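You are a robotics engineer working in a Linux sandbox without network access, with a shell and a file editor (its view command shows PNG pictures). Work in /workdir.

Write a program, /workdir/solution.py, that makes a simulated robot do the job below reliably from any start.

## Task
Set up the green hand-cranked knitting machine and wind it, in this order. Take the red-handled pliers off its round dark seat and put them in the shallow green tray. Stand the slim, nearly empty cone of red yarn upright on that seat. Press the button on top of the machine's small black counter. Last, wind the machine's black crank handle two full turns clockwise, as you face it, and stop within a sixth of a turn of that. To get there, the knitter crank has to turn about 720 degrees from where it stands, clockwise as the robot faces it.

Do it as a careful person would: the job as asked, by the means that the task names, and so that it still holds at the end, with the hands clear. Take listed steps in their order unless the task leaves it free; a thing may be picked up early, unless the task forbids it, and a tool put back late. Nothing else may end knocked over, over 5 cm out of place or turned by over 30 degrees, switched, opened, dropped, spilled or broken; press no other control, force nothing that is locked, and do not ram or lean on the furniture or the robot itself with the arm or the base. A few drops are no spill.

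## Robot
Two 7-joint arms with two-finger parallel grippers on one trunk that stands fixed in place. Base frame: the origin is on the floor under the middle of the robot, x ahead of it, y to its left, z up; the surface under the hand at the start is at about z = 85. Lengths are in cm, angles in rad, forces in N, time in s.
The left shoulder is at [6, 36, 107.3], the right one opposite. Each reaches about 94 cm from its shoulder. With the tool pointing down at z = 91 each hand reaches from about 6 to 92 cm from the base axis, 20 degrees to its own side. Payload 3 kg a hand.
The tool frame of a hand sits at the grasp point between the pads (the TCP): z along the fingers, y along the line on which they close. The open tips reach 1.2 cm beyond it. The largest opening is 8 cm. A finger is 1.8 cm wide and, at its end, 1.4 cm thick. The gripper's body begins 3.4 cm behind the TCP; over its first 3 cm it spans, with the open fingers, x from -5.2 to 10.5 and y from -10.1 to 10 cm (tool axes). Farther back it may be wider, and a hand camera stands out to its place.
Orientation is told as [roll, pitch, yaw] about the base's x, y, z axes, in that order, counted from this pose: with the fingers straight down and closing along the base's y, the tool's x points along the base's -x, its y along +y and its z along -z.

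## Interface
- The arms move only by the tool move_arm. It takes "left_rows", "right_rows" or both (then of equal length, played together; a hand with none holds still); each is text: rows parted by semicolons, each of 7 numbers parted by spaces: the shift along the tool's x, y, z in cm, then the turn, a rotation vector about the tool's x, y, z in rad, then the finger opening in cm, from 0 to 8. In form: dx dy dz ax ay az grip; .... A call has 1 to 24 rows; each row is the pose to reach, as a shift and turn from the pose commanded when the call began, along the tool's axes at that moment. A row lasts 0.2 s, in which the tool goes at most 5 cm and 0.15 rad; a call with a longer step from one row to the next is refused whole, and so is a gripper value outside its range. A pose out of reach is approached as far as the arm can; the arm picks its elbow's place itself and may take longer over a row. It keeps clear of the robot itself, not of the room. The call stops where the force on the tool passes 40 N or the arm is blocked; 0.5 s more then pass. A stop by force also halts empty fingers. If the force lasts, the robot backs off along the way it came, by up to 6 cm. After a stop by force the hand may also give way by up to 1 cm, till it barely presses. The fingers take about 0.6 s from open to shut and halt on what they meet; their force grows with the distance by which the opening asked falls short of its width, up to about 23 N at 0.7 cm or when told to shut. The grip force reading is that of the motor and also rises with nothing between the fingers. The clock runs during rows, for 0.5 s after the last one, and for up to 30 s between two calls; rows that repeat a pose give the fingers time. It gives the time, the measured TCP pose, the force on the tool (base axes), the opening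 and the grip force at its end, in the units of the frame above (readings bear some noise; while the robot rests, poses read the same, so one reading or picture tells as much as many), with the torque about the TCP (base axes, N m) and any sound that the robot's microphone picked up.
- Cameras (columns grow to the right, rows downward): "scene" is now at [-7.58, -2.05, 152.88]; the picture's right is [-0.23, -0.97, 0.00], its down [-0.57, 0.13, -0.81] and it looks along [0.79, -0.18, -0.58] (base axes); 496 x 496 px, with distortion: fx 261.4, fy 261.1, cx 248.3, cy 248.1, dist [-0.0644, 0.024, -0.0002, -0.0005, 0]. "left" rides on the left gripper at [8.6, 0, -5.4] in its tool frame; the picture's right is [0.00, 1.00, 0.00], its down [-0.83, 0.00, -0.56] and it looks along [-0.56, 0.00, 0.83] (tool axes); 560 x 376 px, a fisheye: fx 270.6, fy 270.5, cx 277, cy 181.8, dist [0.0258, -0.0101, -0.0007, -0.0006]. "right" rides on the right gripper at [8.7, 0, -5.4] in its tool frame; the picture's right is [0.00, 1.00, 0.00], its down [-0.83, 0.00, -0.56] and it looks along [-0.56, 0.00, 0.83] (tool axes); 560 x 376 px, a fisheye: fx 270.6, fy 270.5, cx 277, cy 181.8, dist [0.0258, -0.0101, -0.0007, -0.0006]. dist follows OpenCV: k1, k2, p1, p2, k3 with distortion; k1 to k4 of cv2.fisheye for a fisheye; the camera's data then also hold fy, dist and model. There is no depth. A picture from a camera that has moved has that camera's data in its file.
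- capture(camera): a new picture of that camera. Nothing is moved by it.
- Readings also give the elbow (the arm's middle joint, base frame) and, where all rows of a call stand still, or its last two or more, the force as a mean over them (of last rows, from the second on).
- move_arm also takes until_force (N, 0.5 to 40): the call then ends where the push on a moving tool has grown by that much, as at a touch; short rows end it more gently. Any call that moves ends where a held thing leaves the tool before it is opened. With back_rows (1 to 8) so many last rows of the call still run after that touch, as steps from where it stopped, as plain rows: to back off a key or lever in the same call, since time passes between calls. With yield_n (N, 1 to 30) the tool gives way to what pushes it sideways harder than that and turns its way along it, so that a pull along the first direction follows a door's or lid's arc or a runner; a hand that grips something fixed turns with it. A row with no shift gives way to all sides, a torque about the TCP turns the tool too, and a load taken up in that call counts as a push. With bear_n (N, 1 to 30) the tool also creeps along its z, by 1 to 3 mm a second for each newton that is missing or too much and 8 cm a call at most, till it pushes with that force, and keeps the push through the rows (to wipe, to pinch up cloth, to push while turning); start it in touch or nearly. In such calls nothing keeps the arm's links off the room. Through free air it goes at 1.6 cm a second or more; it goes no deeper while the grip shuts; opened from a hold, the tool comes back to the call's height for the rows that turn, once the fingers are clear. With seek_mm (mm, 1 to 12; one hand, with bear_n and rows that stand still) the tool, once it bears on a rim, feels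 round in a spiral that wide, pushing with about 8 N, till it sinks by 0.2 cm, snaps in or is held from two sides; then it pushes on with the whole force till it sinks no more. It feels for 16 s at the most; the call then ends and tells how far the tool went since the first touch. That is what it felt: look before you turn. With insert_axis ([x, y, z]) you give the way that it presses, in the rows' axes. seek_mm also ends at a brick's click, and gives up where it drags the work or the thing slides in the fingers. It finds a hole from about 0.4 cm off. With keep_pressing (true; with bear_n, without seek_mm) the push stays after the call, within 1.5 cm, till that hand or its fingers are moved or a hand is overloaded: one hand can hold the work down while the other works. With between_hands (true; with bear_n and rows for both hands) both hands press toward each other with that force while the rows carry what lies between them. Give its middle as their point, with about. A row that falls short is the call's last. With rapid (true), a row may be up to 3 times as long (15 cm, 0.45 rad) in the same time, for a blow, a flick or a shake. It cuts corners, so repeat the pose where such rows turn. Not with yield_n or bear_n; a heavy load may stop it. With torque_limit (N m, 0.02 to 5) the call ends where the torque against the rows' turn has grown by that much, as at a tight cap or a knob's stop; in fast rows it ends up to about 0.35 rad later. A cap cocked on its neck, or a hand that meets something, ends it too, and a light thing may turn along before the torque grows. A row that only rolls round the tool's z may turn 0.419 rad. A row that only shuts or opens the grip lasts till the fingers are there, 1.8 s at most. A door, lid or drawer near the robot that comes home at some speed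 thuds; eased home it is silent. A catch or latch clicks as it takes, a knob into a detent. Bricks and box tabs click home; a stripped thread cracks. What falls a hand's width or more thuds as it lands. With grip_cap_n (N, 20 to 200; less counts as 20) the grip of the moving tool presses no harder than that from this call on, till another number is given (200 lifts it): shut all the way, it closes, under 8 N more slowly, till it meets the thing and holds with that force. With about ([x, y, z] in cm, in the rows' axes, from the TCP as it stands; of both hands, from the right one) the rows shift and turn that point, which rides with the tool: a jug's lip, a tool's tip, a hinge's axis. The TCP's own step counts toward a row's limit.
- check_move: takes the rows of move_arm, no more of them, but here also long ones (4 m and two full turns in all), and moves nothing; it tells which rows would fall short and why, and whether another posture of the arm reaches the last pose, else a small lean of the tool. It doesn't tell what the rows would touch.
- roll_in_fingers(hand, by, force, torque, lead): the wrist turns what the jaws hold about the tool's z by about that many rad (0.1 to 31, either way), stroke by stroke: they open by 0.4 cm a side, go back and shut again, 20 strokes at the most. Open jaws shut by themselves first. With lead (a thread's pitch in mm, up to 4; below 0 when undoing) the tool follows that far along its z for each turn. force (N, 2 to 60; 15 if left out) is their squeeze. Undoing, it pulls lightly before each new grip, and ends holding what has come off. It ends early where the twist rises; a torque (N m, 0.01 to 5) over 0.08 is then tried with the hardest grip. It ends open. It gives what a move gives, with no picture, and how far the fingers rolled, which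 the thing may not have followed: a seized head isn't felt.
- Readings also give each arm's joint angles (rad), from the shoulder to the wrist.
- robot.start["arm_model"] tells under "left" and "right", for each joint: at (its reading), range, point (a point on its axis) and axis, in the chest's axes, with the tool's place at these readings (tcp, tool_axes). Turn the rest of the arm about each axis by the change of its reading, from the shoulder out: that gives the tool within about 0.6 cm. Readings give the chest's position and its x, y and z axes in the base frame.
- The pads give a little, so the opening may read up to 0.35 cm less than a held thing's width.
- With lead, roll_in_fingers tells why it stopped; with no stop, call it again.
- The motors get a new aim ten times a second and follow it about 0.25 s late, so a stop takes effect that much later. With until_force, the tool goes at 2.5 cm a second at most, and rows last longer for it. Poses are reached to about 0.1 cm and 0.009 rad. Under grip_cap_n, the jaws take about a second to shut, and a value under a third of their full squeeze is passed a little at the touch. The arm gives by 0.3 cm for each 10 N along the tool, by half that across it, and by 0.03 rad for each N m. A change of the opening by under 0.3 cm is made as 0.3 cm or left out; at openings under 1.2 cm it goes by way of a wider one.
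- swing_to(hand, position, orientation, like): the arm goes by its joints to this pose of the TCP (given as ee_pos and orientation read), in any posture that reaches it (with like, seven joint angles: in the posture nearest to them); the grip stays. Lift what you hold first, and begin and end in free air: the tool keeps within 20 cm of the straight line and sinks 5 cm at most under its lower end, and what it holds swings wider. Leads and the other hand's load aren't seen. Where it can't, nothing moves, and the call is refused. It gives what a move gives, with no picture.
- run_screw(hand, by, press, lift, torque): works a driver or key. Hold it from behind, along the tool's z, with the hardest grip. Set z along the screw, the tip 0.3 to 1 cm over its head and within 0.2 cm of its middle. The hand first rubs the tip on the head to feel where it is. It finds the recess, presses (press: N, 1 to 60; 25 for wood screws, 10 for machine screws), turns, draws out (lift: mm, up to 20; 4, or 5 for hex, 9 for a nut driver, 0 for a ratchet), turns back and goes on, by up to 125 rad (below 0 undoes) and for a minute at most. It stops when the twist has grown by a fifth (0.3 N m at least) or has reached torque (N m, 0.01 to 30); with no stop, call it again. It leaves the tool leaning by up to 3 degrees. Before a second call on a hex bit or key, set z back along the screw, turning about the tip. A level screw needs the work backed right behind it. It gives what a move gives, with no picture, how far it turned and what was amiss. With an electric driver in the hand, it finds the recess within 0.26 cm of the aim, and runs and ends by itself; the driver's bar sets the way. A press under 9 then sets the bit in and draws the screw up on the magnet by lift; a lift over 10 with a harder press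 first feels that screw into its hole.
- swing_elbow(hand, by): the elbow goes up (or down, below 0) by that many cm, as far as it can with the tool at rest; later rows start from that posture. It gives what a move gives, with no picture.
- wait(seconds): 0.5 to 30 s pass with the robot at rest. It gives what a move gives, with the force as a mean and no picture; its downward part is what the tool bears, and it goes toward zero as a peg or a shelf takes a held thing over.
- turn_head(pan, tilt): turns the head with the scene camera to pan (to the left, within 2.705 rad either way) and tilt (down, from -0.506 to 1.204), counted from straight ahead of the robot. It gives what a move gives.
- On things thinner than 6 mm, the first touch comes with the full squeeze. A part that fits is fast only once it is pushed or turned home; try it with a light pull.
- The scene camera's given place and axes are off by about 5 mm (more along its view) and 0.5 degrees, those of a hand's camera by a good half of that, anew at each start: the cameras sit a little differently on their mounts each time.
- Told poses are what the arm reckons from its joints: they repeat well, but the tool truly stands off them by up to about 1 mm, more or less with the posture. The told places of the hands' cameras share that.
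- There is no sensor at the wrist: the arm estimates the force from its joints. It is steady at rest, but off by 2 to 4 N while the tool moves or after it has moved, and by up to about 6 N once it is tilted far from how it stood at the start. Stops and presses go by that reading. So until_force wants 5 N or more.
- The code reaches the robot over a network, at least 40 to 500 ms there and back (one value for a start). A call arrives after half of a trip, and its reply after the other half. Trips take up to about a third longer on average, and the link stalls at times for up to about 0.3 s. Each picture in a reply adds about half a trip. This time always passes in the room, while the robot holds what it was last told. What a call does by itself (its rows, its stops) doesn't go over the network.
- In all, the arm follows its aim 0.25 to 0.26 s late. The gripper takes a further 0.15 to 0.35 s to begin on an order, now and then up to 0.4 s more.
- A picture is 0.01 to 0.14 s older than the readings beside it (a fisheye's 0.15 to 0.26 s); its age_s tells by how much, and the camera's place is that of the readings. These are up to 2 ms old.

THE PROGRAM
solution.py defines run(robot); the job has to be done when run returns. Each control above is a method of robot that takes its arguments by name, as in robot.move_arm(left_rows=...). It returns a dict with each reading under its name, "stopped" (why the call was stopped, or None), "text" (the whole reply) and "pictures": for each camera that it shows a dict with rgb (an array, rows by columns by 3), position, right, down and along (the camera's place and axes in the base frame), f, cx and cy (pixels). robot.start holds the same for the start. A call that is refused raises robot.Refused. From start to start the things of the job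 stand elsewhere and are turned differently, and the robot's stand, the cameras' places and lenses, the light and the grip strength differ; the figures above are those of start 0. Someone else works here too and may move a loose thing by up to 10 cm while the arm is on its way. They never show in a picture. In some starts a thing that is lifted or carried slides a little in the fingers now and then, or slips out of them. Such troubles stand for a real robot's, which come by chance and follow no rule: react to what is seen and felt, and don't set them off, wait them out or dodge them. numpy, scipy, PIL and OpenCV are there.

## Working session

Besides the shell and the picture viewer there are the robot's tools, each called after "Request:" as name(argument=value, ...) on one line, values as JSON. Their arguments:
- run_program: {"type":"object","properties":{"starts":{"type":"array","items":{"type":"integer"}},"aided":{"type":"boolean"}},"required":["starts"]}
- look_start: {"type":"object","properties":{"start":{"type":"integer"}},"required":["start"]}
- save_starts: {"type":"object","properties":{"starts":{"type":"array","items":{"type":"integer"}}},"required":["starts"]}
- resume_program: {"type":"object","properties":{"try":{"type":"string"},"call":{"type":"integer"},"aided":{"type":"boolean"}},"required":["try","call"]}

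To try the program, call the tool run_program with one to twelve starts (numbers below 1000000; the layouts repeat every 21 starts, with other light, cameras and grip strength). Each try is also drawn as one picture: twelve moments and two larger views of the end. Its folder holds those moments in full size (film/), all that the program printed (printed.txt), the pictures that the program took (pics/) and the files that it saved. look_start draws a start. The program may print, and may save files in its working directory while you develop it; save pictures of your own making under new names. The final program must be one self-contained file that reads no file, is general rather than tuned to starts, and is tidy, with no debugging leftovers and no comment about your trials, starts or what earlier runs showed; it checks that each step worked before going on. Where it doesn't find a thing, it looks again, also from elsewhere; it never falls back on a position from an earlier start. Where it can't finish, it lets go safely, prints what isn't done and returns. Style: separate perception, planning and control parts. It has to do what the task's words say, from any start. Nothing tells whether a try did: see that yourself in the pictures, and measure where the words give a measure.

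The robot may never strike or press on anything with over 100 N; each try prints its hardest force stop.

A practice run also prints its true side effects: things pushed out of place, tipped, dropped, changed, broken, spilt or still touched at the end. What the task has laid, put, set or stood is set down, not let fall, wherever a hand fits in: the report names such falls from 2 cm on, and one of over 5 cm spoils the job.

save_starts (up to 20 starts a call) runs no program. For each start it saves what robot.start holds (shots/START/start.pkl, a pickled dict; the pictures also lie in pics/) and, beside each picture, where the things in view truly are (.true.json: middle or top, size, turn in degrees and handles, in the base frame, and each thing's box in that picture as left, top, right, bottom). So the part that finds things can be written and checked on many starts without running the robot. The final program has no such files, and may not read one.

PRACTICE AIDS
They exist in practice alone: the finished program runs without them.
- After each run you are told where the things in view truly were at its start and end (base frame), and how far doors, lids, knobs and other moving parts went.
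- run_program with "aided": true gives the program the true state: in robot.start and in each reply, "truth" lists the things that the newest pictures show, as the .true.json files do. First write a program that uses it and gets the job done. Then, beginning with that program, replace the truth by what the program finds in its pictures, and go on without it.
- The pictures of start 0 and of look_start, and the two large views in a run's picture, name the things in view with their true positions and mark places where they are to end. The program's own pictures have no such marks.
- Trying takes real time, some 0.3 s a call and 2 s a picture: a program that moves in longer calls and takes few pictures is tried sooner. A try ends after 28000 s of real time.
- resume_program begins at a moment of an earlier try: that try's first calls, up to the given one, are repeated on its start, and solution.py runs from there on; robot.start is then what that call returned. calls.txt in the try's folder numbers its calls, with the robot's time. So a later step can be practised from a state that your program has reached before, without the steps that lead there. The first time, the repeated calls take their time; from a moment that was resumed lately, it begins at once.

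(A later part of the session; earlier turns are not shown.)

```bash
cd /workdir && sed -n 420,480p src/b_percept.py && sed -n 1,400p src/c_plan.py
```

```text
    for handicap, pose_of, guesses, steps in (
            (1.04, partial(standing_cone, machine=machine), places, (1.2, 1.2)),
            (1.03, partial(lying_cone, machine=machine), [(*p, yaw) for p in places for yaw in yaws], (1.2, 1.2, 0.12)),
            (1.01, tipped, [(*p, 0, 0) for p in places], (1.0, 1.0, 0.1, 0.1)),
            (1.0, tipped, [(*p, tilt * np.cos(yaw), tilt * np.sin(yaw))
                           for p in places for yaw in yaws for tilt in (0.7, 1.1)], (1.2, 1.2, 0.12, 0.12))):
        cone = fit_cone(window, pose_of, guesses, steps)
        if convincing_cone(window, cone, 0.93, 0.3):
            return cone
        found.append((handicap * cone_score(window, cone), cone))
    return max(found, key=lambda option: option[0])[1]


def find_cone(view, machine, guess=None):
    """The pose of the cone, standing or fallen, or None. It is looked for near a guess first."""
    if guess is not None and view.shows(guess(rings(CONE_YARN))):
        middle = guess(CONE_BALANCE * Z)
        window = Window(view, middle, 14)
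        cone = fit_resting_cone(window, machine, [middle])
        if cone.distance(guess) < 3 and convincing_cone(window, cone, 0.82, 0.3):
            return cone
    for patch in view.blobs("yarn", machine.p[2] + 5, 30)[:4]:
        ray = np.median(patch, axis=0) - view.camera.p
        spots = [view.camera.p + ray * (z - view.camera.p[2]) / ray[2] for z in machine.p[2] + np.array([4, 6, 9, 12])]
        if machine.local(spots[2])[1] > NEIGHBOUR_Y:
            continue
        window = Window(view, spots[2], 17)
        cone = fit_resting_cone(window, machine, spots)
        if convincing_cone(window, cone, 0.75, 0.5 if upright(cone) else 0.75):
            return cone
    return None


def find_held_cone(view, guess):
    """The pose of the cone between the fingers, where it may have slid or tipped from a guess, or None.

    It is told from the outline of the tube's dark bore within its light rim.
    """
    top, across = guess * Pose(CONE_HEIGHT * Z), view.tool.R[:, 1]
    if top.local(view.camera.p)[2] < 1 or not view.shows(top.p[None]):
        return None
    sight = axes_from(top.p - view.camera.p, across)

    def top_of(x, y, z, tip):
        return Pose(top.p + sight @ (x, y, z), rotation(tip * across) @ top.R)

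    def contrast(values, offsets=(0.04, 0.08, 0.13)):
        circles = rings([(0, CONE_BORE + side * offset) for side in (-1, 1) for offset in offsets], count=40)
        bore, rim = view.sample(top_of(*values)(circles).reshape(2, -1, 3))[0].sum(-1) + 10.0
        return np.clip(np.log(rim / bore), -0.3, 1.0).mean()

    lever, axis = top.distance(view.tool), top.R[:, 2]
    guesses = [(*(ahead * np.cross(across, axis) + aside * across + (length - lever) * axis) @ sight,
                np.arctan2(ahead, length))
               for ahead in np.arange(-2.5, 2.6, 0.25) for aside in (-0.3, 0, 0.3) for length in np.arange(1, 7, 0.25)]
    guesses = sorted(guesses, key=partial(contrast, offsets=(0.2,)))[-12:]
    values = maximise(contrast, guesses, (0.12, 0.12, 0.4, 0.08), 12)
    return top_of(*values) * Pose(-CONE_HEIGHT * Z) if contrast(values) > 0.3 else None
# =============================================================================
# Planning: arm kinematics, clearances, and the moves of each step
# =============================================================================

@dataclass
class Scene:
    """What is known of the bench."""
    machine: Pose = None
    tray: Pose = None
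    cone: Pose = None
    pliers: Pose = None
    spread: float = 0.0  # of the pliers' handles
    crank: float = 0.0
    snags: tuple = ()    # spheres where the fingers have met something unforeseen


UPPER_ARM, FOREARM, WRIST = np.array([(8.25, 0, 31.6), (-8.25, 0, 38.4), (-8.8, 0, 20.7)])
PARKED = np.array([-0.55, -0.7, 0.0, 2.2, 0.0, 1.64, 0.0])
JOINT_COST = np.array([1.0, 1.0, 0.8, 0.7, 0.6, 0.5, 0.25])
WORK_SPACE = np.array([(6.0, -92.0, 60.0), (130.0, 92.0, 175.0)])  # that the hands do not leave
CAMERA_PLACE = np.array([8.6, 0.0, -5.4])
FINGER_REACH, OPEN = 1.2, 8.0

# Spheres that cover the arm, by link and in its axes, and the gripper, in the tool's axes.
LINK_SPHERES = {
    2: np.vstack([beads((0, 0, 10), (0, 0, 22), 2, 7.0), beads((8.25, -5, 31.6), (8.25, 5, 31.6), 2, 7.0)]),
    3: beads((-8.25, 0, 9), (-8.25, 0, 21), 3, 6.8),
    4: np.vstack([beads((0, y, -11), (0, y, 0), 3, 5.0) for y in (-7.5, 7.5)] + [(0, 0, 0, 6.0)]),
}
HAND_SPHERES = np.vstack(
    [beads((x, -9.2, -4.3), (x, 9.2, -4.3), 9, 0.9) for x in (-1.2, 1.2)]
    + [beads((0, -8, z), (0, 8, z), 6, 2.4) for z in (-6.0, -9.5)]
    + [beads((0, -6.5, -12.3), (0, 6.5, -12.3), 2, 2.6), beads((0, 0, -13), (0, 0, -25), 4, 5.0),
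       beads((-4.8, -1.1, -4.9), (-4.8, 1.1, -4.9), 3, 0.6), (-4.0, 0, -6.8, 1.8),
       (9.0, 0, -6.4, 2.1), (5.5, 0, -8.0, 1.6)])


def finger_spheres(gap):
    shape = [(x, y, 0.85, 0.35) for x in (-0.55, 0.55) for y in (0.35, 1.05)]
    shape += [(0, 0.9, -0.6, 0.9), (0, 1.5, -2.4, 1.1)]
    return np.array([(x, side * (gap / 2 + y), z, r) for x, y, z, r in shape for side in (-1, 1)])


def carried(spheres, places, axes):
    """Spheres given in a moving frame, at each of its places and axes."""
    centres = places[..., None, :] + spheres[:, :3] @ np.swapaxes(axes, -1, -2)
    return np.concatenate([centres, np.broadcast_to(spheres[:, 3:], centres.shape[:-1] + (1,))], -1)


def along(path, spheres):
    return carried(spheres, np.array([pose.p for pose in path]), np.array([pose.R for pose in path]))


def gap_between(these, those):
    return (cdist(these[:, :3], those[:, :3]) - these[:, 3:] - those[:, 3]).min()


def line(start, end, step=2.5, turn_step=0.11):
    """Evenly spaced poses after start, up to end."""
    twist = rotvec(start.R.T @ end.R)
    count = int(max(1, np.ceil(start.distance(end) / step), np.ceil(np.linalg.norm(twist) / turn_step)))
    return [Pose(start.p + t * (end.p - start.p), start.R @ rotation(t * twist))
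            for t in np.arange(1, count + 1) / count]


class Arm:
    """Kinematics of one arm; joint angles may come as arrays of postures."""

    def __init__(self, hand, model, chest):
        self.hand, self.sign = hand, np.sign(model["axis"][0][2])
        self.shoulder = np.array(chest) + model["point"][0]
        self.low, self.high = np.array(model["range"]).T

    def links(self, q):
        """Place and axes of each link; the last is the tool."""
        place, axes, links = np.broadcast_to(self.shoulder, q.shape[:-1] + (3,)), np.eye(3), []
        for joint, offset in enumerate((None, None, None, UPPER_ARM, FOREARM, None, WRIST)):
            if offset is not None:
                place = place + axes @ offset
            axes = axes @ (turn(1, q[..., joint]) if joint % 2 else turn(2, self.sign * q[..., joint]))
            links.append((place, axes))
        return links

    def tool(self, q):
        return Pose(*self.links(q)[-1])

    def spheres(self, q, extra=None):
        """Spheres that cover the arm, and those given in the tool's axes."""
        links = self.links(q)
        parts = [carried(spheres, *links[i]) for i, spheres in LINK_SPHERES.items()]
        return np.concatenate(parts + ([] if extra is None else [carried(extra, *links[-1])]), -2)

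    def slack(self, q):
        """How far the nearest joint is from its limit, or the elbow from being stretched."""
        return np.minimum(np.minimum(q - self.low, self.high - q).min(-1), q[..., 3] - 0.5)

    def postures(self, pose, spacing=0.06):
        """All postures that reach a pose, one set for each of a row of angles of the last joint."""
        q7 = np.arange(self.low[6], self.high[6], spacing)
        hand = pose.R @ turn(2, -self.sign * q7)
        reach = pose.p - hand @ WRIST - self.shoulder
        upper, fore = np.linalg.norm(UPPER_ARM), np.linalg.norm(FOREARM)
        bend = ((reach ** 2).sum(1) - upper ** 2 - fore ** 2) / (2 * upper * fore)
        q4 = np.arccos(UPPER_ARM @ FOREARM / upper / fore) + np.arccos(np.clip(bend, -1, 1))
        in_fore, in_hand = turn(1, -q4) @ UPPER_ARM + FOREARM, np.einsum("nji,nj->ni", hand, reach)
        pitch = in_fore[:, 2] / np.hypot(in_hand[:, 0], in_hand[:, 2])
        found = []
        for wrist, flip in itertools.product((1, -1), repeat=2):
            q6 = wrist * np.arccos(np.clip(pitch, -1, 1)) - np.arctan2(in_hand[:, 0], in_hand[:, 2])
            roll = bearing(in_fore.T) - bearing(np.einsum("nij,nj->in", turn(1, q6), in_hand))
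            m = hand @ turn(1, -q6) @ turn(2, -roll) @ turn(1, -q4)
            q = np.column_stack([self.sign * np.arctan2(flip * m[:, 1, 2], flip * m[:, 0, 2]),
                                 flip * np.arccos(np.clip(m[:, 2, 2], -1, 1)),
                                 self.sign * np.arctan2(flip * m[:, 2, 1], -flip * m[:, 2, 0]),
                                 q4, self.sign * roll, q6, q7])
            middle = (self.low + self.high) / 2
            q = wrap(q - middle) + middle
            found.append(q[(np.abs(bend) < 1) & (np.abs(pitch) < 1) & (self.slack(q) > 0.1)])
        return np.vstack(found)

    def follow(self, q, path):
        """The postures through which the arm goes along a path, and for which starts it keeps up."""
        trail, good = [q], np.ones(len(q), bool)
        for pose in path:
            for _ in range(3):
                links = self.links(q)
                place, axes = links[-1]
                hinges = [m[..., 1] if i % 2 else self.sign * m[..., 2] for i, (_, m) in enumerate(links)]
                hinges, levers = np.stack(hinges, -1), np.stack([place - p for p, _ in links], -1)
                jacobian = np.concatenate([np.cross(hinges, levers, axis=1) / 100, hinges], 1)
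                error = np.hstack([(pose.p - place) / 100, np.cross(axes, pose.R[None], axis=1).sum(-1) / 2])
                square = jacobian @ np.swapaxes(jacobian, 1, 2) + 1e-5 * np.eye(6)
                q = q + (np.swapaxes(jacobian, 1, 2) @ np.linalg.solve(square, error[..., None]))[..., 0]
            good &= (np.abs(error).max(1) < 0.003) & (self.slack(q) > 0.08) & (np.abs(q - trail[-1]).max(1) < 0.4)
            trail.append(q)
            if not good.any():
                break
        return np.array(trail), good


def aimed(heading, tilt, camera_over):
    """Tool axes tilted from straight down toward a heading, the fingers closing level."""
    return turn(2, heading) @ turn(1, -tilt) @ FINGERS_DOWN @ turn(2, np.pi * camera_over)


def resting(axes, point, level, gap=OPEN):
    """The tool pose whose open fingertips stand about a point, just above a surface."""
    tips = carried(finger_spheres(gap), np.zeros(3), axes)
    x, y, _ = point - 0.7 * axes[:, 2]
    return Pose((x, y, level + 0.2 - (tips[:, 2] - tips[:, 3]).min()), axes)


@dataclass(frozen=True)
class Grip:
    """A way to take a thing. The poses are the tool's, in the thing's own axes."""
    reach: Pose        # where the open fingers go
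    hold: Pose         # once they are shut, which may settle the thing between them
    opening: float     # to come with
    release: float     # opening that lets go
    width: float       # of what lies between the shut pads
    shape: np.ndarray  # spheres that cover the held thing, in its own axes
    sag: float = 0.0   # by which it may hang lower than that

    @property
    def load(self):
        """The held thing's spheres in the tool's axes."""
        return np.column_stack([self.hold.local(self.shape[:, :3]), self.shape[:, 3]])


class Cargo:
    """A thing to be carried."""
    name: str
    heights: tuple  # over the seat, at which it may be carried
    leeway: float   # by which the hand may stop short of a grip

    def stations(self, tool):
        """The poses at which the hand stops to look on its way to a grip, far ones first."""
        raise NotImplementedError

    def grips(self, scene):
        """(cost, grip) pairs for carrying it."""
        raise NotImplementedError

    def pinches(self, scene, shoulder):
        """(cost, grip) pairs that are good enough for shifting it."""
        raise NotImplementedError

    def pulls(self, scene):
        """Lengths by which it may be shifted."""
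        raise NotImplementedError

    def propped(self, scene):
        """Whether it rests on something that it has to be lifted off."""
        return False

    def righting(self, scene):
        """The turn to give it while it is shifted."""
        return np.eye(3)

    def hardship(self, pose, scene, shoulder, room):
        """How hard it is to take at a pose."""
        raise NotImplementedError

    def goals(self, scene, grip):
        """(cost, pose) pairs at which it is in its place."""
        raise NotImplementedError

    def arrived(self, scene):
        raise NotImplementedError

    def approach(self, tool, step=2.0):
        stops = [*self.stations(tool), tool]
        return stops[:1] + [pose for a, b in zip(stops, stops[1:]) for pose in line(a, b, step)]


class Pliers(Cargo):
    name, heights, leeway = "pliers", (3.0, 5.0, 9.0, 18.0), 0.6
    HANDLES = np.array([(x, side * y, z) for x, y, z, _ in PLIERS_HANDLE for side in (1, -1)])
    # Where they can be gripped, best first: cost, x, and the halves that lie between the pads.
    SITES = ((0.0, 0.2, (1, -1)), (2.0, -2.0, (1, -1)), (4.0, -4.0, (1, -1)), (5.0, -3.0, (1,)), (5.0, -3.0, (-1,)))
    # Where they can be pinched to shift them: cost, x, the most skew, the opening to come with.
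    PINCHES = ((0.0, 4.8, 0.95, OPEN), (0.8, 5.8, 0.95, OPEN), (1.0, 5.4, 0.25, 4.6),
               (0.0, -0.3, 0.4, OPEN), (0.0, -4.5, 0.35, OPEN), (0.2, -6.5, 0.38, OPEN))
    # Propped up, they are best lifted by the jaws: that holds both halves however they roll in the fingers.
    PROPPED_PINCHES = ((0.0, 6.5, 0.3, OPEN), (1.0, 6.5, 0.2, 4.6), (6.0, -0.3, 0.2, OPEN), (6.0, -4.5, 0.2, OPEN))
    # What the fingers and the hand need beside them for the best grip.
    ELBOW_ROOM = np.array([(0, side * y, z, r) for y, z, r in ((4, 1.7, 0), (8.5, 8, 2.5)) for side in (1, -1)])
    # Points over the ground that they may cover once they are let go and settle.
    FOOTPRINT = np.array(list(itertools.product(np.linspace(-11, 11, 9), np.linspace(-6, 6, 5), [3.0], [0.0])))

    def stations(self, tool):
        return [tool.backed(way).moved(way * Z) for way in (6.0, 2.0)]

    def pulls(self, scene):
        return (22, 17, 13, 9) if self.propped(scene) else (7, 4)

    def propped(self, scene):
        return scene.pliers.R[2, 2] < 0.999

    @staticmethod
    def section(x, side, spread):
        """The sphere that covers one half at some place along it."""
        if x > PLIERS_HEAD[0][0]:
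            radius = np.interp(x, *zip(*PLIERS_HEAD)) / 2
            y = -radius
        else:
            xs, ys, _, radii = np.array(PLIERS_HANDLE[::-1]).T
            y, radius = np.interp(x, xs, ys), np.interp(x, xs, radii)
        return np.array([*pliers_half(side, spread)((x, side * y, 0)), radius])

    def shape(self, spread):
        places = [*np.linspace(-8.05, 0.9, 10), *np.linspace(2.3, 8.2, 8)]
        return np.array([self.section(x, side, spread) for x in places for side in (1, -1)])

    def grips(self, scene):
        """From above, across both halves, which shuts the pliers, or across one handle."""
        pliers, level = scene.pliers, not self.propped(scene)
        unrolled = turn(2, pliers.yaw) @ turn(1, -np.arcsin(pliers.R[2, 0]))
        for site_cost, x, sides in self.SITES:
            shuts = len(sides) == 2
            lying, held = (np.array([self.section(x, side, spread) for side in sides])
                           for spread in (scene.spread, 0.0 if shuts else scene.spread))
            span, width = (np.ptp(spheres[:, 1]) + 2 * spheres[0, 3] for spheres in (lying, held))
            site, contacts = held[:, :3].mean(0), pliers(lying[:, :3])
            frame = Pose((*contacts.mean(0)[:2], contacts[:, 2].min()), unrolled) * Pose(-site)
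            airy = contacts[:, 2].min() - surface_under(contacts.mean(0), scene.machine, scene.tray)
            depth, shape = np.clip(airy - 0.1, 0.5, 1.4), self.shape(0.0 if shuts else scene.spread)
            if level:
                depth = PLIERS_RISE
            sag = (2.0 * (abs(x) > 1) if level else 4.0) * (1 if shuts else 3)
            openings = [opening for opening in (span + 3.2, span + 1.3)[len(sides) == 1:] if opening < OPEN + 2]
            for opening, pitch, roll, over in itertools.product(
                    np.minimum(openings, OPEN), np.radians(np.arange(-36, 37, 6)),
                    np.radians([0, -4, 4]), (True, False)):
                hold = resting(turn(0, roll) @ aimed(0, pitch, over), site, -depth, opening)
                yield (site_cost + 2.5 * abs(pitch) + 20 * abs(roll) + 0.8 * (opening < span + 2),
                       Grip(pliers.inverse() * frame * hold, hold, opening, min(opening, width + 1.5),
                            width, shape, sag))

    def pinches(self, scene, shoulder):
        """Also askew and far from their middle; the fingers turn the pliers as they shut."""
        pliers, shape, propped = scene.pliers, self.shape(0.0), self.propped(scene)
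        for (site_cost, site, most_skew, opening), share, half_turn, pitch, roll, over in itertools.product(
                self.PROPPED_PINCHES if propped else self.PINCHES, (0, -0.5, 0.5, -0.65, 0.65, -0.8, 0.8, -1, 1),
                (0, np.pi), np.radians([0, 15, 25, 35, 42, 47, 51]), np.radians([0, -3, 3, -6, 6]), (True, False)):
            point, skew = pliers(site * X), share * most_skew
            if abs(wrap(pliers.yaw + skew + half_turn - bearing(point - shoulder))) < (1.3 if pitch else np.pi / 2):
                level = max(point[2] - PLIERS_RISE - 0.6 * propped, surface_under(point, scene.machine, scene.tray))
                axes = turn(2, pliers.yaw + skew + half_turn) @ turn(0, roll) @ aimed(0, pitch, over)
                pinch = resting(axes, point, level, opening)
                pinched = Pose(point, turn(2, skew) @ pliers.R) * Pose(-site * X)
                _, y, _, radius = self.section(site, 1, 0.0)
                width, sag = 2 * (abs(y) + radius), 6.0 * (propped and site < PLIERS_HEAD[0][0])
                yield (site_cost + 1.5 * share ** 2 + pitch + 4 * abs(roll),
                       Grip(pliers.inverse() * pinch, pinched.inverse() * pinch,
                            opening, min(opening, width + 1.5 if propped else 6.2), width, shape, sag))

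    def righting(self, scene):
        """Level lengthwise, and rolled back as far as the hand may lean, so that they settle on the same face."""
        pliers = scene.pliers
        roll = np.arctan2(pliers.R[2, 1], pliers.R[2, 2])
        return turn(2, pliers.yaw) @ turn(0, roll - np.clip(roll, -0.35, 0.35)) @ pliers.R.T

    def hardship(self, pose, scene, shoulder, room):
        remoteness = max(np.hypot(*(pose.p - shoulder)[:2]) - 62, 0)
        askew = abs(wrap(2 * (bearing(pose.p - shoulder) - pose.yaw))) / 2
        astride_seat = max(2.5 - abs(np.hypot(*scene.machine.local(pose(X))[:2]) - SEAT_RADIUS), 0)
        crowding = max(2 - room.clearance(carried(self.ELBOW_ROOM, pose.p, turn(2, pose.yaw))), 0)
        if self.propped(scene):
            ground = carried(self.FOOTPRINT, np.append(pose.p[:2], room.floor), turn(2, pose.yaw))
            crowding += 10 * np.maximum(3 - room.clearance(ground[:, None]), 0).mean()
        return 0.3 * remoteness + 3 * askew * min(remoteness / 5, 1) + astride_seat + 1.5 * crowding

    def goals(self, scene, grip):
        """On the tray's floor; the more room round them, the cheaper."""
        tips = along([grip.hold], finger_spheres(grip.release))[0]
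        height = TRAY_FLOOR + max(PLIERS_RISE, 0.2 - (tips[:, 2] - tips[:, 3]).min())
        for yaw, half_turn in itertools.product(np.radians([0, -18, 18, -27, 27]), (0, np.pi)):
            spheres = carried(grip.shape, np.zeros(3), turn(2, yaw + half_turn))
            low, high = (spheres[:, :2] - spheres[:, 3:]).min(0), (spheres[:, :2] + spheres[:, 3:]).max(0)
            spare = (TRAY_INNER - (high - low) / 2).min()
            if spare > 0.4:
                yield 4 * (1.3 - spare), scene.tray * Pose.flat(*(-(low + high) / 2), height, yaw + half_turn)

    def arrived(self, scene):
        in_tray = scene.tray.local(scene.pliers(self.shape(scene.spread)[:, :3]))
        return (np.abs(in_tray) < (*np.add(TRAY_INNER, 0.4), TRAY_RIM - 0.8)).all()


class Cone(Cargo):
    name, heights, leeway = "cone", (2.0, 4.0, 8.0, 14.0), 1.1
    # The tool's tilt from the cone's axis, and how far below the top it can grip at that tilt.
    SITES = ((1.45, 5.0), (1.3, 4.0), (1.1, 2.9), (0.85, 2.1), (1.66, 5.0))
    # Where it can be pinched to shift it: height, the tool's tilts, whether the camera is toward its top.
    PINCHES = ((0.1, (1.9, 2.1, 2.3, 2.5), True), (15.8, (0.45, 0.65, 0.85, 1.1, 1.45), False),
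               (15.8, (1.1, 1.45, 1.75, 1.95), True))
    SHAPE = np.vstack([(0, 0, z, cone_radius(z) - 0.1) for z in (4, 6.5, 9, 11.5, 13.5)]
                      + [np.column_stack([rings([(z, r)], count=10), np.full(10, s)])
                         for z, r, s in ((0.8, 2.9, 0.8), (14.8, 1.8, 0.8), (16.9, 1.35, 0.5))])

    def stations(self, tool):
        sideways = np.hypot(*tool.R[:2, 2]) ** 2
        return [tool.backed(back).moved(up * sideways * Z) for back, up in ((10.0, 10.0), (6.5, 1.5))]

    def pulls(self, scene):
        return 11, 6

    @staticmethod
    def headings(cone):
        """The sides of the cone from which the hand may come; a fallen one has its upper side at zero."""
        if upright(cone):
            return np.arange(0, 6.2, np.pi / 8)
        return 0, -0.12, 0.12, -0.25, 0.25, -0.4, 0.4, -0.55, 0.55, -0.9, 0.9

    def grips(self, scene):
        """On the upper yarn, as deep as the hand allows."""
        short, cameras, openings = (0.0, [True], [OPEN]) if upright(scene.cone) else (0.4, [True, False], [OPEN, 7.0])
        for (tilt, depth), heading, over, opening in itertools.product(
                self.SITES, self.headings(scene.cone), cameras, openings):
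            tool = Pose((CONE_HEIGHT - depth) * Z, aimed(heading, tilt, over)).backed(short)
            yield (0.6 * (5 - depth) + 2 * max(tilt - 1.5, 0) + 3 * (not over),
                   Grip(tool, tool, opening, OPEN, 2 * cone_radius(CONE_HEIGHT - max(depth, 2.6)), self.SHAPE))

    def pinches(self, scene, shoulder):
        """At either end."""
        for height, tilts, over in self.PINCHES:
            for tilt, heading in itertools.product(tilts, self.headings(scene.cone)):
                tool = Pose(height * Z, aimed(heading, tilt, over))
                yield (abs(tool.R[0, 1]) + 0.5 * abs(tilt - np.pi / 2),
                       Grip(tool, tool, OPEN, OPEN, 2 * cone_radius(height), self.SHAPE))

    def hardship(self, pose, scene, shoulder, room):
        site = pose((CONE_HEIGHT - 5) * Z)
        remoteness = max(np.hypot(*(site - shoulder)[:2]) - 62, 0)
        crowding = max(16 - room.clearance(np.array([(*site[:2], room.floor + h, 0) for h in (17, 25)])), 0)
        by_counter = max(10 - np.hypot(*(site - scene.machine(BUTTON))[:2]), 0)
        return 0.3 * remoteness + 0.6 * crowding + 0.6 * by_counter

    def goals(self, scene, grip):
        for yaw in np.arange(0, 6.2, np.pi / 12):
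            yield 0.0, scene.machine * Pose.flat(0, 0, SEAT_TOP, yaw)

    def arrived(self, scene):
        return upright(scene.cone) and np.hypot(*scene.machine.local(scene.cone.p)[:2]) < 2.2


PLIERS, CONE = Pliers(), Cone()


class Room:
    """Everything that one arm has to keep clear of, as boxes, upright drums, rods and spheres."""

    def __init__(self, scene, other_arm, without=()):
        m = scene.machine
        self.floor = m.p[2]
        self.boxes = [(m, *PLATE), (m, *GEARBOX), (m, *BOARD), (m, *WINDER),
                      (m, np.array(COUNTER[0]) - 0.2, np.array(COUNTER[1]) + 0.2),
                      (m, (22, -80, 0), (60, 200, 10)),  # the bench's back rail
                      (m, (-45, NEIGHBOUR_Y + 4, 0), (60, 200, 26)), (m, (-18, NEIGHBOUR_Y, 0), (60, 200, 60))]
        self.drums = [(m((*HEAD_AXIS, 0)), *drum) for drum in HEAD_DRUMS] + [(m.p, 0, SEAT_TOP, SEAT_RADIUS)]
```

```bash
cd /workdir && sed -n 400,790p src/c_plan.py
```

```text
        self.drums = [(m((*HEAD_AXIS, 0)), *drum) for drum in HEAD_DRUMS] + [(m.p, 0, SEAT_TOP, SEAT_RADIUS)]
        self.rods = [(m(a), m(b), 1.5) for a, b in zip(MAST, MAST[1:])] + [(*m(WINDER_CRANK), 2.8)]
        self.bodies = [other_arm, *scene.snags]
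        if "button" not in without:
            self.drums.append((m(BUTTON * (1, 1, 0)), 0, BUTTON[2], 1.3))
        if "crank" not in without:
            root = m(handle_point(scene.crank, HANDLE_ROOT))
            self.rods += [(m(handle_point(scene.crank, HANDLE_END + 1)), root, 2.0),
                          (root, m((HANDLE_ROOT, *CRANK_AXIS)), 2.0)]
        if scene.tray is not None:
            (a, b), (c, d) = np.array(TRAY_INNER) - 0.1, np.array(TRAY_OUTER) + 0.2
            self.boxes += [(scene.tray, (*low, 0), (*high, TRAY_RIM)) for low, high in
                           (((a, -d), (c, d)), ((-c, -d), (-a, d)), ((-c, b), (c, d)), ((-c, -d), (c, -b)))]
        for name, shape in (("pliers", PLIERS.shape(scene.spread)), ("cone", CONE.SHAPE)):
            if (pose := getattr(scene, name)) and name not in without:
                self.bodies.append(carried(shape, pose.p, pose.R))

    def clearance(self, spheres):
        """The smallest gap between each set of spheres and the room."""
        shape, points = spheres.shape[:-1], spheres[..., :3].reshape(-1, 3)
        gap = points[:, 2] - self.floor

        def outside(*excess):
            return np.sqrt(sum(np.maximum(e, 0) ** 2 for e in excess)) + np.minimum(np.maximum.reduce(excess), 0)

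        for pose, low, high in self.boxes:
            local = pose.local(points)
            gap = np.minimum(gap, outside(*np.maximum(low - local, local - high).T))
        for foot, low, high, radius in self.drums:
            x, y, z = (points - foot).T
            gap = np.minimum(gap, outside(np.hypot(x, y) - radius, np.maximum(low - z, z - high)))
        for a, b, radius in self.rods:
            t = np.clip((points - a) @ (b - a) / ((b - a) @ (b - a)), 0, 1)
            gap = np.minimum(gap, np.linalg.norm(points - a - t[:, None] * (b - a), axis=1) - radius)
        for body in self.bodies:
            near = (np.abs(points - body[:, :3].mean(0)) < np.ptp(body[:, :3], axis=0) + 16).all(1)
            if near.any():
                gap[near] = np.minimum(gap[near], (cdist(points[near], body[:, :3]) - body[:, 3]).min(1))
        return (gap.reshape(shape) - spheres[..., 3]).min(-1)


class Planner:
    """Plans for one arm, from the posture it is in. Later attempts at a step vary their choices."""

    def __init__(self, arm, posture, scene, other_arm, attempt=0):
        self.arm, self.posture, self.scene, self.other_arm = arm, posture, scene, other_arm
        self.random, self.variety = np.random.default_rng(attempt), 0.3 * attempt

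    def room(self, *without):
        return Room(self.scene, self.other_arm, without)

    def outward(self, point):
        return bearing(point - self.arm.shoulder)

    def self_clearance(self, q):
        """Gap between the wrist or hand and the robot's own arm base, upper arm and head post."""
        links = self.arm.links(q)
        ends = carried(np.array([(0, 0, -4, 11), (0, 0, -22, 10)]), *links[-1])
        base = np.hypot(*np.moveaxis(ends[..., :2] - self.arm.shoulder[:2], -1, 0))
        base = np.hypot(base, np.maximum(ends[..., 2] - self.arm.shoulder[2], 0)) - 12
        upper = np.linalg.norm(ends[..., :3] - (links[2][0] + 16 * links[2][1][..., 2])[..., None, :], axis=-1) - 9
        limbs = self.arm.spheres(q, HAND_SPHERES[-12:])
        post = np.hypot(limbs[..., 0] + 8, limbs[..., 1]) - limbs[..., 3] - 10
        return np.minimum((np.minimum(base, upper) - ends[..., 3]).min(-1), post.min(-1))

    def best_start(self, room, path, starts=None, least_gap=2.0):
        """Cost and posture in which to begin a path so that the arm can follow it freely, or None."""
        if starts is None:
            starts = self.arm.postures(path[0])
            if not len(starts) or not len(self.arm.postures(path[-1])):
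                return None
            starts = starts[room.clearance(self.arm.spheres(starts)) > 2]
            starts = starts[np.argsort(self.posture_cost(starts))[:60]]
            starts = starts[::max(1, len(starts) // 20)]
        if not len(starts):
            return None
        trail, good = self.arm.follow(starts, path)
        if not good.any():
            return None
        trail = trail[::-2][::-1, good]
        gap = np.minimum(room.clearance(self.arm.spheres(trail)), self.self_clearance(trail) + least_gap).min(0)
        cost = (self.posture_cost(starts[good]) + 0.3 * np.maximum(7 - gap, 0)
                + 4 * np.maximum(0.4 - self.arm.slack(trail).min(0), 0) + self.variety * self.random.random())
        cost[gap < least_gap] = np.inf
        return (cost.min(), starts[good][cost.argmin()]) if np.isfinite(cost.min()) else None

    def can_follow(self, path, *without):
        """Whether the arm gets along a path from its present posture."""
        return self.best_start(self.room(*without), path, self.posture[None], 1.0) is not None

    def posture_cost(self, q):
        """Low for postures near the present one with the elbow up."""
        elbow = self.arm.links(q)[3][0][..., 2] - self.arm.shoulder[2]
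        return (0.25 * np.abs(q - self.posture) @ JOINT_COST + 0.03 * np.maximum(15 - elbow, 0)
                + 0.3 * np.maximum(np.abs(q[..., [0, 2, 4]]) - 1.3, 0).sum(-1))

    def hand_fits(self, room, path, gap, body=0.3, fingers=0.05):
        return (room.clearance(along(path, HAND_SPHERES)).min() > body
                and room.clearance(along(path, finger_spheres(gap))).min() > fingers)

    def withdrawn(self, q, inward, up):
        """A posture with its hand drawn toward the shoulder and lifted, if the arm can do that."""
        tool = self.arm.tool(q)
        way = up * Z - inward * turn(2, self.outward(tool.p)) @ X
        trail, good = self.arm.follow(q[None], line(tool, tool.moved(way), 4.0))
        return trail[-1, 0] if good[0] else q

    def swing(self, goal, gap, load=None, without=()):
        """Postures that lead to a goal by straight joint moves through free air, or None."""
        room, start = self.room(*without), self.posture
        extra = np.vstack([HAND_SPHERES, finger_spheres(gap)] + ([] if load is None else [load]))

        def margin(q):
            hand = self.arm.links(q)[-1][0]
            in_bounds = np.minimum(hand - WORK_SPACE[0], WORK_SPACE[1] - hand).min(-1)
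            gaps = room.clearance(self.arm.spheres(q, extra)), self.self_clearance(q) + 4, in_bounds
            return np.minimum.reduce(gaps)

        ends = np.array([start, goal])
        wanted = 3.5 - 2 * self.variety
        at_ends = np.minimum(margin(ends) - 0.7, wanted)

        def free(a, b):
            q = np.linspace(a, b, int(np.abs(b - a).max() / 0.04) + 2)
            away = np.abs(q[:, None] - ends).max(-1)
            return (margin(q) > np.minimum((at_ends + 6 * away).min(1), wanted)).all()

        if free(start, goal):
            return [goal]
        options = []
        for inward, up in ((8, 10), (18, 18)):
            near = [self.withdrawn(q, inward, up) for q in ends]
            far = [self.withdrawn(q, 8, 14) for q in near]
            options += [near[1:], near[:1], near, [far[1], near[1]], [near[0], far[0]]]
        for count, spread in ((1, 0.2), (1, 0.5), (2, 0.3), (2, 0.8)):
            batch = []
            for _ in range(60):
                shares = np.sort(self.random.random(count))[:, None]
                vias = start + shares * (goal - start) + self.random.normal(0, spread, (count, 7))
                vias[:, 1] -= self.random.random(count) * 0.9 * np.sign(vias[:, 1] + 0.8)
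                batch.append(list(np.clip(vias, self.arm.low + 0.15, self.arm.high - 0.15)))
            options += sorted(batch, key=lambda v: (np.abs(np.diff([start, *v, goal], axis=0)) @ JOINT_COST).sum())
        for vias in options:
            stops = [start, *vias, goal]
            if (margin(np.array(stops))[1:-1] > wanted).all() and all(free(a, b) for a, b in zip(stops, stops[1:])):
                return stops[1:]
        return None

    def viewpoints(self, target, distance):
        """(cost, posture) pairs from which the hand's camera has a free view of a point, best first."""
        room, found = self.room(), []
        for side, slant, over in itertools.product((0, -0.6, 0.6, -1.3, 1.3), (0.2, 0.45, 0.7, 0.95), (True, False)):
            sight = turn(2, self.outward(target) + side) @ turn(1, -slant) @ -Z
            axes = aimed(self.outward(target) + side, slant + (0.72 if over else -0.72), over)
            eye = target - distance * sight
            pose = Pose(eye - axes @ CAMERA_PLACE, axes)
            if (self.hand_fits(room, [pose], OPEN, 5, 5)
                    and room.clearance(beads(eye, target - 11 * sight, 8, 3.5)) > 0
                    and (start := self.best_start(room, [pose]))):
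                found.append((start[0] + 1.5 * slant + 0.4 * abs(side), start[1]))
        return sorted(found, key=lambda option: option[0])

    def visit(self, cargo, tool, gap, room, spare=0.05):
        """Cost and posture for coming at a tool pose from its standoff, or None."""
        path = cargo.approach(tool)
        if not len(self.arm.postures(tool)) or not self.hand_fits(room, path, gap, fingers=spare):
            return None
        return self.best_start(room, path)

    def carries(self, cargo, grip, start, end):
        """Ways to carry a thing from one tool pose to another, low and short ones first.

        Each is three legs: up, across, down. Ways that pass the standing cone closely come last.
        """
        room, cone = self.room(cargo.name), self.scene.cone
        load = np.vstack([grip.load, finger_spheres(grip.release)])
        rising = start.R @ end.R.T @ Z
        righting = unit(np.cross(rising, Z)) * np.arccos(np.clip(rising[2], -1, 1))
        spin = rotvec(end.R @ (rotation(righting) @ start.R).T)[2]
        middle = (start.p + end.p) / 2
        inward = unit((self.arm.shoulder - middle) * (1, 1, 0))
        vias = [middle] + [middle + reach * turn(2, angle) @ inward
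                           for reach in (8, 16, 26) for angle in np.arange(0, 6.2, np.pi / 4)]
        options = []
        for via, angle in itertools.product(vias, (spin, spin - np.copysign(2 * np.pi, spin))):
            if abs(angle) > 4.4:
                continue
            length = np.linalg.norm(via - start.p) + np.linalg.norm(end.p - via)
            shares = np.linspace(0, 1, int(max(length / 2.0, (abs(angle) + np.linalg.norm(righting)) / 0.09)) + 2)
            axes = turn(2, shares * angle) @ rotation(shares[:, None] * righting) @ start.R
            bend = (0, np.clip(np.linalg.norm(via - start.p) / max(length, 1e-3), 0.01, 0.99), 1)
            places = np.column_stack([np.interp(shares, bend, c) for c in zip(start.p, via, end.p)])
            hanging = carried(load, np.zeros_like(places), axes)
            places[:, 2] = room.floor + SEAT_TOP + grip.sag - (hanging[..., 2] - hanging[..., 3]).min(1)
            swept = carried(np.vstack([load, HAND_SPHERES]), places, axes)
            berth = np.inf if cargo is CONE else np.hypot(*(swept[..., :2] - cone(8 * Z)[:2]).T).min()
            options += [(length + 6 * height + 10 * abs(angle) + 4 * np.clip(10 - berth, 0, 5),
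                         places + height * Z, axes) for height in cargo.heights]
        for _, places, axes in sorted(options, key=lambda option: option[0]):
            if (room.clearance(carried(load, places, axes)).min() < 1.0
                    or room.clearance(carried(HAND_SPHERES, places, axes)).min() < 1.5):
                continue
            across = [Pose(p, R) for p, R in zip(places, axes)]
            up, down = line(start, across[0], 1.5), line(across[-1], end, 1.5)
            if room.clearance(along(up + down, HAND_SPHERES)).min() > 0.2:
                yield up, across[1:], down

    def landings(self, cargo, grip, start):
        """(cost, tool pose, posture) in which a grip can set a thing down at one of its goals, best first."""
        room, found = self.room(cargo.name), []
        for cost, goal in cargo.goals(self.scene, grip):
            tool = goal * grip.hold
            if visit := self.visit(cargo, tool, grip.release, room):
                found.append((cost + visit[0] + 0.3 * start.angle(tool), tool, visit[1]))
        return sorted(found, key=lambda landing: landing[0])

    def picks(self, cargo, spare, count=25):
        """The best (cost, posture, grip) for taking a thing; room beside the fingers counts."""
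        pose, room, found = getattr(self.scene, cargo.name), self.room(), []
        costs, grips = zip(*cargo.grips(self.scene))
        fingers = np.vstack([along([pose * grip.reach], finger_spheres(grip.opening)) for grip in grips])
        costs = np.array(costs) + 8 * np.maximum(0.75 - room.clearance(fingers + (0, 0, 0.6, 0)), 0)
        costs[room.clearance(fingers) < spare] = np.inf
        for i in np.argsort(costs):
            if np.isinf(costs[i]) or (len(found) >= count and costs[i] > min(pick[0] for pick in found)):
                break
            if visit := self.visit(cargo, pose * grips[i].reach, grips[i].opening, room, spare):
                found.append((costs[i] + visit[0], visit[1], grips[i]))
        return sorted(found, key=lambda pick: pick[0])[:count]

    def transfer(self, cargo, spare=0.05):
        """The best pick from which a thing can be brought to a goal: (cost, posture, grip), or None.

        The fingers keep some room to spare; with less than none they may brush what lies beside it.
        """
        pose, free_room = getattr(self.scene, cargo.name), self.room(cargo.name)
        by_swing, tries = None, 0
        for cost, posture, grip in self.picks(cargo, spare):
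            tool = pose * grip.reach
            for end_cost, end, _ in self.landings(cargo, grip, tool)[:4]:
                by_swing = by_swing or (cost + end_cost + 5, posture, grip)
                for up, across, down in itertools.islice(self.carries(cargo, grip, tool, end), 0, 12, 4):
                    if start := self.best_start(free_room, cargo.approach(tool) + up + across + down):
                        return cost + end_cost, start[1], grip
                    tries += 1
            if tries > 40:
                break
        return by_swing

    def delivery(self, cargo, grip, start):
        """The way from the present pose to a goal with the thing in hand, as its three legs, or None."""
        for _, end, _ in self.landings(cargo, grip, start)[:8]:
            for up, across, down in itertools.islice(self.carries(cargo, grip, start, end), 16):
                if self.can_follow(up + across + down, cargo.name):
                    return up, across, down
        return None

    def shift(self, cargo):
        """Move a thing to where it can be picked: (cost, posture, grip, path in the tool's axes), or None.

        It is slid there, unless it is propped up on something; then it is lifted.
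        """
        pose, room, free_room = getattr(self.scene, cargo.name), self.room(), self.room(cargo.name)
        pinches = cargo.pinches(self.scene, self.arm.shoulder)
        for cost, grip in sorted(pinches, key=lambda option: option[0] + self.variety * self.random.random()):
            pinch, load = pose * grip.reach, grip.load
            if (gap_between(load, HAND_SPHERES) < 0.15 or not self.hand_fits(room, [pinch], grip.opening)
                    or gap_between(replace(grip, hold=grip.reach).load, finger_spheres(grip.opening)) < 0.3
                    or not len(self.arm.postures(pinch))):
                continue
            approach = cargo.approach(pinch, 1.0)
            if not self.hand_fits(room, approach, grip.opening) or not self.best_start(free_room, approach):
                continue
            lift = (TRAY_RIM + 1.5 + grip.sag) * cargo.propped(self.scene) * Z
            for end in self.shift_ends(cargo, pinch, grip, free_room):
                up = line(pinch, pinch.moved(lift), 1.0) if lift.any() else []
                way = up + line(pinch.moved(lift), end.moved(lift), 1.0, 0.06)
                whole = [pinch, *way, end.moved(0.4 * lift)]
                gaps = free_room.clearance(along(whole, load) + (0, 0, 1.5, 0.5))
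                if (gaps.min() > min(gaps[0] - 0.1, 0.3) and self.hand_fits(free_room, whole, grip.opening)
                        and (start := self.best_start(free_room, approach + way))):
                    return cost + start[0], start[1], grip, [pinch.inverse() * pose for pose in way]
        return None

    def shift_ends(self, cargo, pinch, grip, room):
        """Tool poses that leave a pinched thing clearly easier to take, and well on the bench, best first."""
        def hardship(tool):
            pose = tool * grip.hold.inverse()
            overhang = FRONT_STRIP_X - self.scene.machine.local(pose(grip.shape[:, :3]))[:, 0].min()
            return cargo.hardship(pose, self.scene, self.arm.shoulder, room) + 0.5 * max(overhang, 0)

        axes = cargo.righting(self.scene) @ pinch.R
        ends = [Pose(pinch.p - pull * turn(2, self.outward(pinch.p) + swerve) @ X, turn(2, twist) @ axes)
                for pull in cargo.pulls(self.scene) for swerve in np.arange(-3, 3.1, 0.5)
                for twist in (0, 0.35, -0.35, 0.7, -0.7)]
        bar = hardship(pinch) - 1
        options = [(hardship(end) + 0.5 * end.angle(pinch), end) for end in ends]
        return [end for cost, end in sorted(options, key=lambda option: option[0]) if cost < bar][:40]

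    def press(self, button):
        """The shut fingers over the button: (cost, posture, pose with their tip on it), or None."""
        room, options = self.room("button"), []
        for heading, pitch, over in itertools.product(np.arange(-3, 3.2, 0.5), (0, 0.15, 0.3, 0.45), (True, False)):
            axes = aimed(self.outward(button) + heading, pitch, over)
            low_edge = -np.sign(axes[2, 0]) * min(4 * pitch, 0.7)
            tool = Pose(button - axes @ (low_edge, 0, FINGER_REACH), axes)
            path = [tool.moved(9 * Z), *line(tool.moved(9 * Z), tool)]
            spare = room.clearance(along(path, HAND_SPHERES)).min()
            if spare > 1.5 and (start := self.best_start(room, path)):
                options.append((start[0] + 4 * pitch + 0.5 * max(3.5 - spare, 0), start[1], tool))
        return min(options, key=lambda option: option[0], default=None)

    def winding(self, angle, span):
        """How to hold the hand for winding on from an angle: (cost, posture, fork), or None."""
        room, options = self.room("crank"), []
        holds = [(3 * abs(droop - 0.3) + 3 * abs(swivel), droop, swivel)
                 for droop in (0.2, 0.35, 0.5, 0.62) for swivel in (0, -0.2, 0.2, -0.4, 0.4)]
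        for cost, droop, swivel in sorted(holds):
            if options and min(option[0] for option in options) < cost + 1.5:
                break
            fork = Fork(self.scene.machine, droop, swivel)
            path = [fork.waiting(angle), *fork.entry(angle)]
            for start, end in fork.strokes(angle, angle + span):
                path += fork.reset(path[-1], start, end) + fork.stroke(start, end)
            path += fork.exit(path[-1])
            if self.hand_fits(room, path, Fork.GAP, 1.3, 1.3) and (start := self.best_start(room, path)):
                options.append((cost + start[0], start[1], fork))
        return min(options, key=lambda option: option[0], default=None)


@dataclass(frozen=True)
class Fork:
    """The open fingers round the crank's handle.

    The handle does not spin on its pin, so it is held loosely and the hand rolls with it, one pad
    always pushing square on. Twice a turn, with the handle at one side, the hand rolls back.
    """
    machine: Pose
    droop: float
    swivel: float
    GAP, DEPTH = 6.0, 1.7

    def at(self, angle, roll=0.0):
        """The tool centred on the handle."""
        axes = aimed(self.swivel, np.pi / 2 - self.droop, True) @ turn(2, roll)
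        return self.machine * Pose(handle_point(angle, HANDLE_END + self.DEPTH), axes)

    def pushing(self, angle, roll):
        """The tool with its trailing pad against the handle."""
        tool = self.at(angle, roll)
        ahead = tool.R[:, 1] * np.sign(tool.R[:, 1] @ self.machine.R @ (0, np.cos(angle), np.sin(angle)))
        slope = ahead @ self.machine.R[:, 0]
        upright_share = np.sqrt(1 - slope ** 2)
        bulk = max(self.DEPTH * slope + HANDLE_RADIUS * upright_share,
                   (HANDLE_RADIUS - FINGER_REACH * slope) / upright_share)
        return tool.moved((self.GAP / 2 - bulk) * ahead)

    def waiting(self, angle):
        return self.at(angle).moved(self.machine.R @ (-5.5, 0, 3))

    def entry(self, angle):
        return line(self.waiting(angle), self.at(angle), 1.0)

    def exit(self, tool):
        angle = crank_angle(self.machine.local(tool.p))
        return line(tool, self.at(angle)) + line(self.at(angle), self.waiting(angle))

    @staticmethod
    def strokes(angle, goal):
        sides = np.pi * (np.arange(np.floor(angle / np.pi), goal / np.pi + 1) + 0.5)
        stops = [angle, *sides[(sides > angle + 0.4) & (sides < goal - 0.4)], goal]
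        return list(zip(stops, stops[1:]))

    @staticmethod
    def level_angle(start, end):
        """The angle of a stroke at which the camera is on top."""
        return np.pi * np.round((start + end) / 2 / np.pi)

    def reset(self, tool, start, end):
        """Roll back round the resting handle, to where a stroke begins."""
        level, ready = self.at(start), self.at(start, start - self.level_angle(start, end))
        return line(tool, level, turn_step=0.13) + line(level, ready, turn_step=0.13)

    def stroke(self, start, end):
        """Push the handle from one angle to another, then centre the fingers on it again."""
        level = self.level_angle(start, end)
        angles = np.linspace(start, end, int((end - start) / 0.11) + 2)
        path = [self.pushing(angle, angle - level) for angle in (start, *angles, end)]
        return path + line(path[-1], self.at(end, end - level), 1.0)
```

```bash
cd /workdir && cat src/d_control.py
```

```text
# =============================================================================
# Control: readings, pictures and elementary moves
# =============================================================================

class Unfinished(Exception):
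    """A step that cannot be done."""


class Body:
    """The robot, with its latest readings."""
    MOST_ROWS = 24

    def __init__(self, robot):
        self.robot, self.state = robot, robot.start
        self.arms = {hand: Arm(hand, robot.start["arm_model"][hand], robot.start["chest position"])
                     for hand in HANDS}
        self.opening = {hand: float(np.clip(round(self.gap(hand), 1), 0, OPEN)) for hand in HANDS}

    def tool(self, hand):
        axes = Rotation.from_euler("xyz", self.state[hand + "_orientation"]).as_matrix()
        return Pose(self.state[hand + "_ee_pos"], axes @ FINGERS_DOWN)

    def posture(self, hand):
        return np.array(self.state[hand + "_joint angles"])

    def gap(self, hand):
        return self.state[hand + "_finger_gap"]

    def force(self, hand):
        return np.array(self.state[hand + "_wrist_force"])

    def held_width(self, hand):
        """The width of what the shut fingers hold, once they press on it; about zero if they are empty."""
        for _ in range(3):
            if self.state[hand + "_finger_force"] < 8:
                self.state = self.robot.wait(seconds=0.6)
        return self.gap(hand)

    def look(self, hand):
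        return View(self.robot.capture(camera=hand)["pictures"][hand], self.tool(hand), self.gap(hand))

    def look_round(self, pan, tilt):
        self.state = self.robot.turn_head(pan=float(pan), tilt=float(tilt))
        return View(self.robot.capture(camera="scene")["pictures"]["scene"])

    def follow(self, hand, path, **options):
        """Move the tool through poses, one a row; tells whether nothing stopped it."""
        path = list(path)
        while path:
            origin = self.tool(hand)
            path = line(origin, path[0], 4.5, 0.14) + path[1:]
            poses, path = path[:self.MOST_ROWS], path[self.MOST_ROWS:]
            rows = [(*origin.local(pose.p), *rotvec(origin.R.T @ pose.R), self.opening[hand]) for pose in poses]
            if not self._play(hand, rows, **options):
                return False
        return True

    def reach(self, hand, pose, step=2.0, **options):
        return self.follow(hand, line(self.tool(hand), pose, step), **options)

    def set_fingers(self, hand, opening):
        if opening != self.opening[hand]:
            self.opening[hand] = opening
            self._play(hand, [(0, 0, 0, 0, 0, 0, opening)] * 2)

    def close_on(self, hand, width):
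        """Shut the fingers on a thing of about this width, slowly, so that it can settle between them."""
        openings = np.arange(self.opening[hand], width - 0.4, -0.35)
        self._play(hand, [(0, 0, 0, 0, 0, 0, opening) for opening in openings])
        self.set_fingers(hand, 0.0)

    def lower(self, hand, pose):
        """Bring what the hand holds down to a pose or a little beyond, till it rests on something."""
        self.reach(hand, pose.moved(0.8 * Z), 1.0, until_force=7)
        lowest, height = pose.moved(-1.5 * Z), np.inf
        while lowest.p[2] + 0.2 < self.tool(hand).p[2] < height - 0.15:
            height = self.tool(hand).p[2]
            self.reach(hand, lowest, 0.2, until_force=5)

    def push_down(self, hand, depth, most_force):
        """Press down in small steps, to the stop after a click; tells whether there was a click."""
        rest, clicked = self.force(hand), False
        step = (*self.tool(hand).R.T @ (-0.2 * Z), 0, 0, 0, self.opening[hand])
        for _ in range(round(depth / 0.2)):
            self._play(hand, [step])
            clicked |= "click" in str(self.state.get("heard"))
            if self.force(hand)[2] - rest[2] > (10 if clicked else most_force):
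                break
        return clicked

    def _play(self, hand, rows, **options):
        text = "; ".join(" ".join(f"{value:.4f}" for value in row) for row in rows)
        self.state = self.robot.move_arm(**{hand + "_rows": text}, **options)
        return not self.state["stopped"]

    def swing(self, hand, postures):
        """Go by the joints through postures, in short hops; tells whether the arm got there."""
        for goal in postures:
            start = self.posture(hand)
            hops = int(np.abs(goal - start)[:6].max() / 0.9) + 1
            for share in np.arange(1, hops + 1) / hops:
                posture = start + share * (goal - start)
                tool = self.arms[hand].tool(posture)
                try:
                    self.state = self.robot.swing_to(
                        hand=hand, position=tool.p.tolist(), like=posture.tolist(),
                        orientation=Rotation.from_matrix(tool.R @ FINGERS_DOWN).as_euler("xyz").tolist())
                except self.robot.Refused:
                    continue
                if self.state["stopped"]:
                    return False
            if self.tool(hand).distance(self.arms[hand].tool(goal)) > 3:
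                return False
        return True


class Mover:
    """Takes the arms from place to place; while one works, the other is parked."""

    def __init__(self, body, scene):
        self.body, self.scene = body, scene

    def planner(self, hand, attempt=0):
        other_arm = self.body.arms[OTHER[hand]].spheres(PARKED, HAND_SPHERES)
        return Planner(self.body.arms[hand], self.body.posture(hand), self.scene, other_arm, attempt)

    def best_plan(self, plan_with, attempt):
        """The cheaper of the two arms' plans as (hand, *plan), without its cost; or None."""
        plans = [(plan[0], hand, *plan[1:]) for hand in HANDS if (plan := plan_with(self.planner(hand, attempt)))]
        return min(plans, key=lambda plan: plan[0])[1:] if plans else None

    def fold_arms(self):
        """Park both arms before anything is known of the bench: first inward, then aside."""
        for hand in HANDS:
            folded = self.body.posture(hand)
            folded[1::2] = PARKED[1::2]
            self.body.swing(hand, [folded, PARKED])

    def park(self, hand):
        return np.abs(self.body.posture(hand) - PARKED).max() < 0.35 or self.travel(hand, PARKED)

    def go(self, hand, posture):
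        return self.park(OTHER[hand]) and self.travel(hand, posture)

    def travel(self, hand, posture, load=None, without=()):
        for attempt in range(3):
            stops = self.planner(hand, attempt).swing(posture, self.body.opening[hand], load, without)
            if stops and self.body.swing(hand, stops):
                return True
            self.rise(hand, 6)
        return False

    def rise(self, hand, height):
        """Lift the hand, straight up or up and back, whichever is freer."""
        tool, room = self.body.tool(hand), self.planner(hand).room()
        ways = [line(tool, tool.backed(back).moved(height * Z)) for back in (0, height / 2)]
        self.body.follow(hand, max(ways, key=lambda way: min(room.clearance(along(way, HAND_SPHERES)).min(), 1.0)))
```

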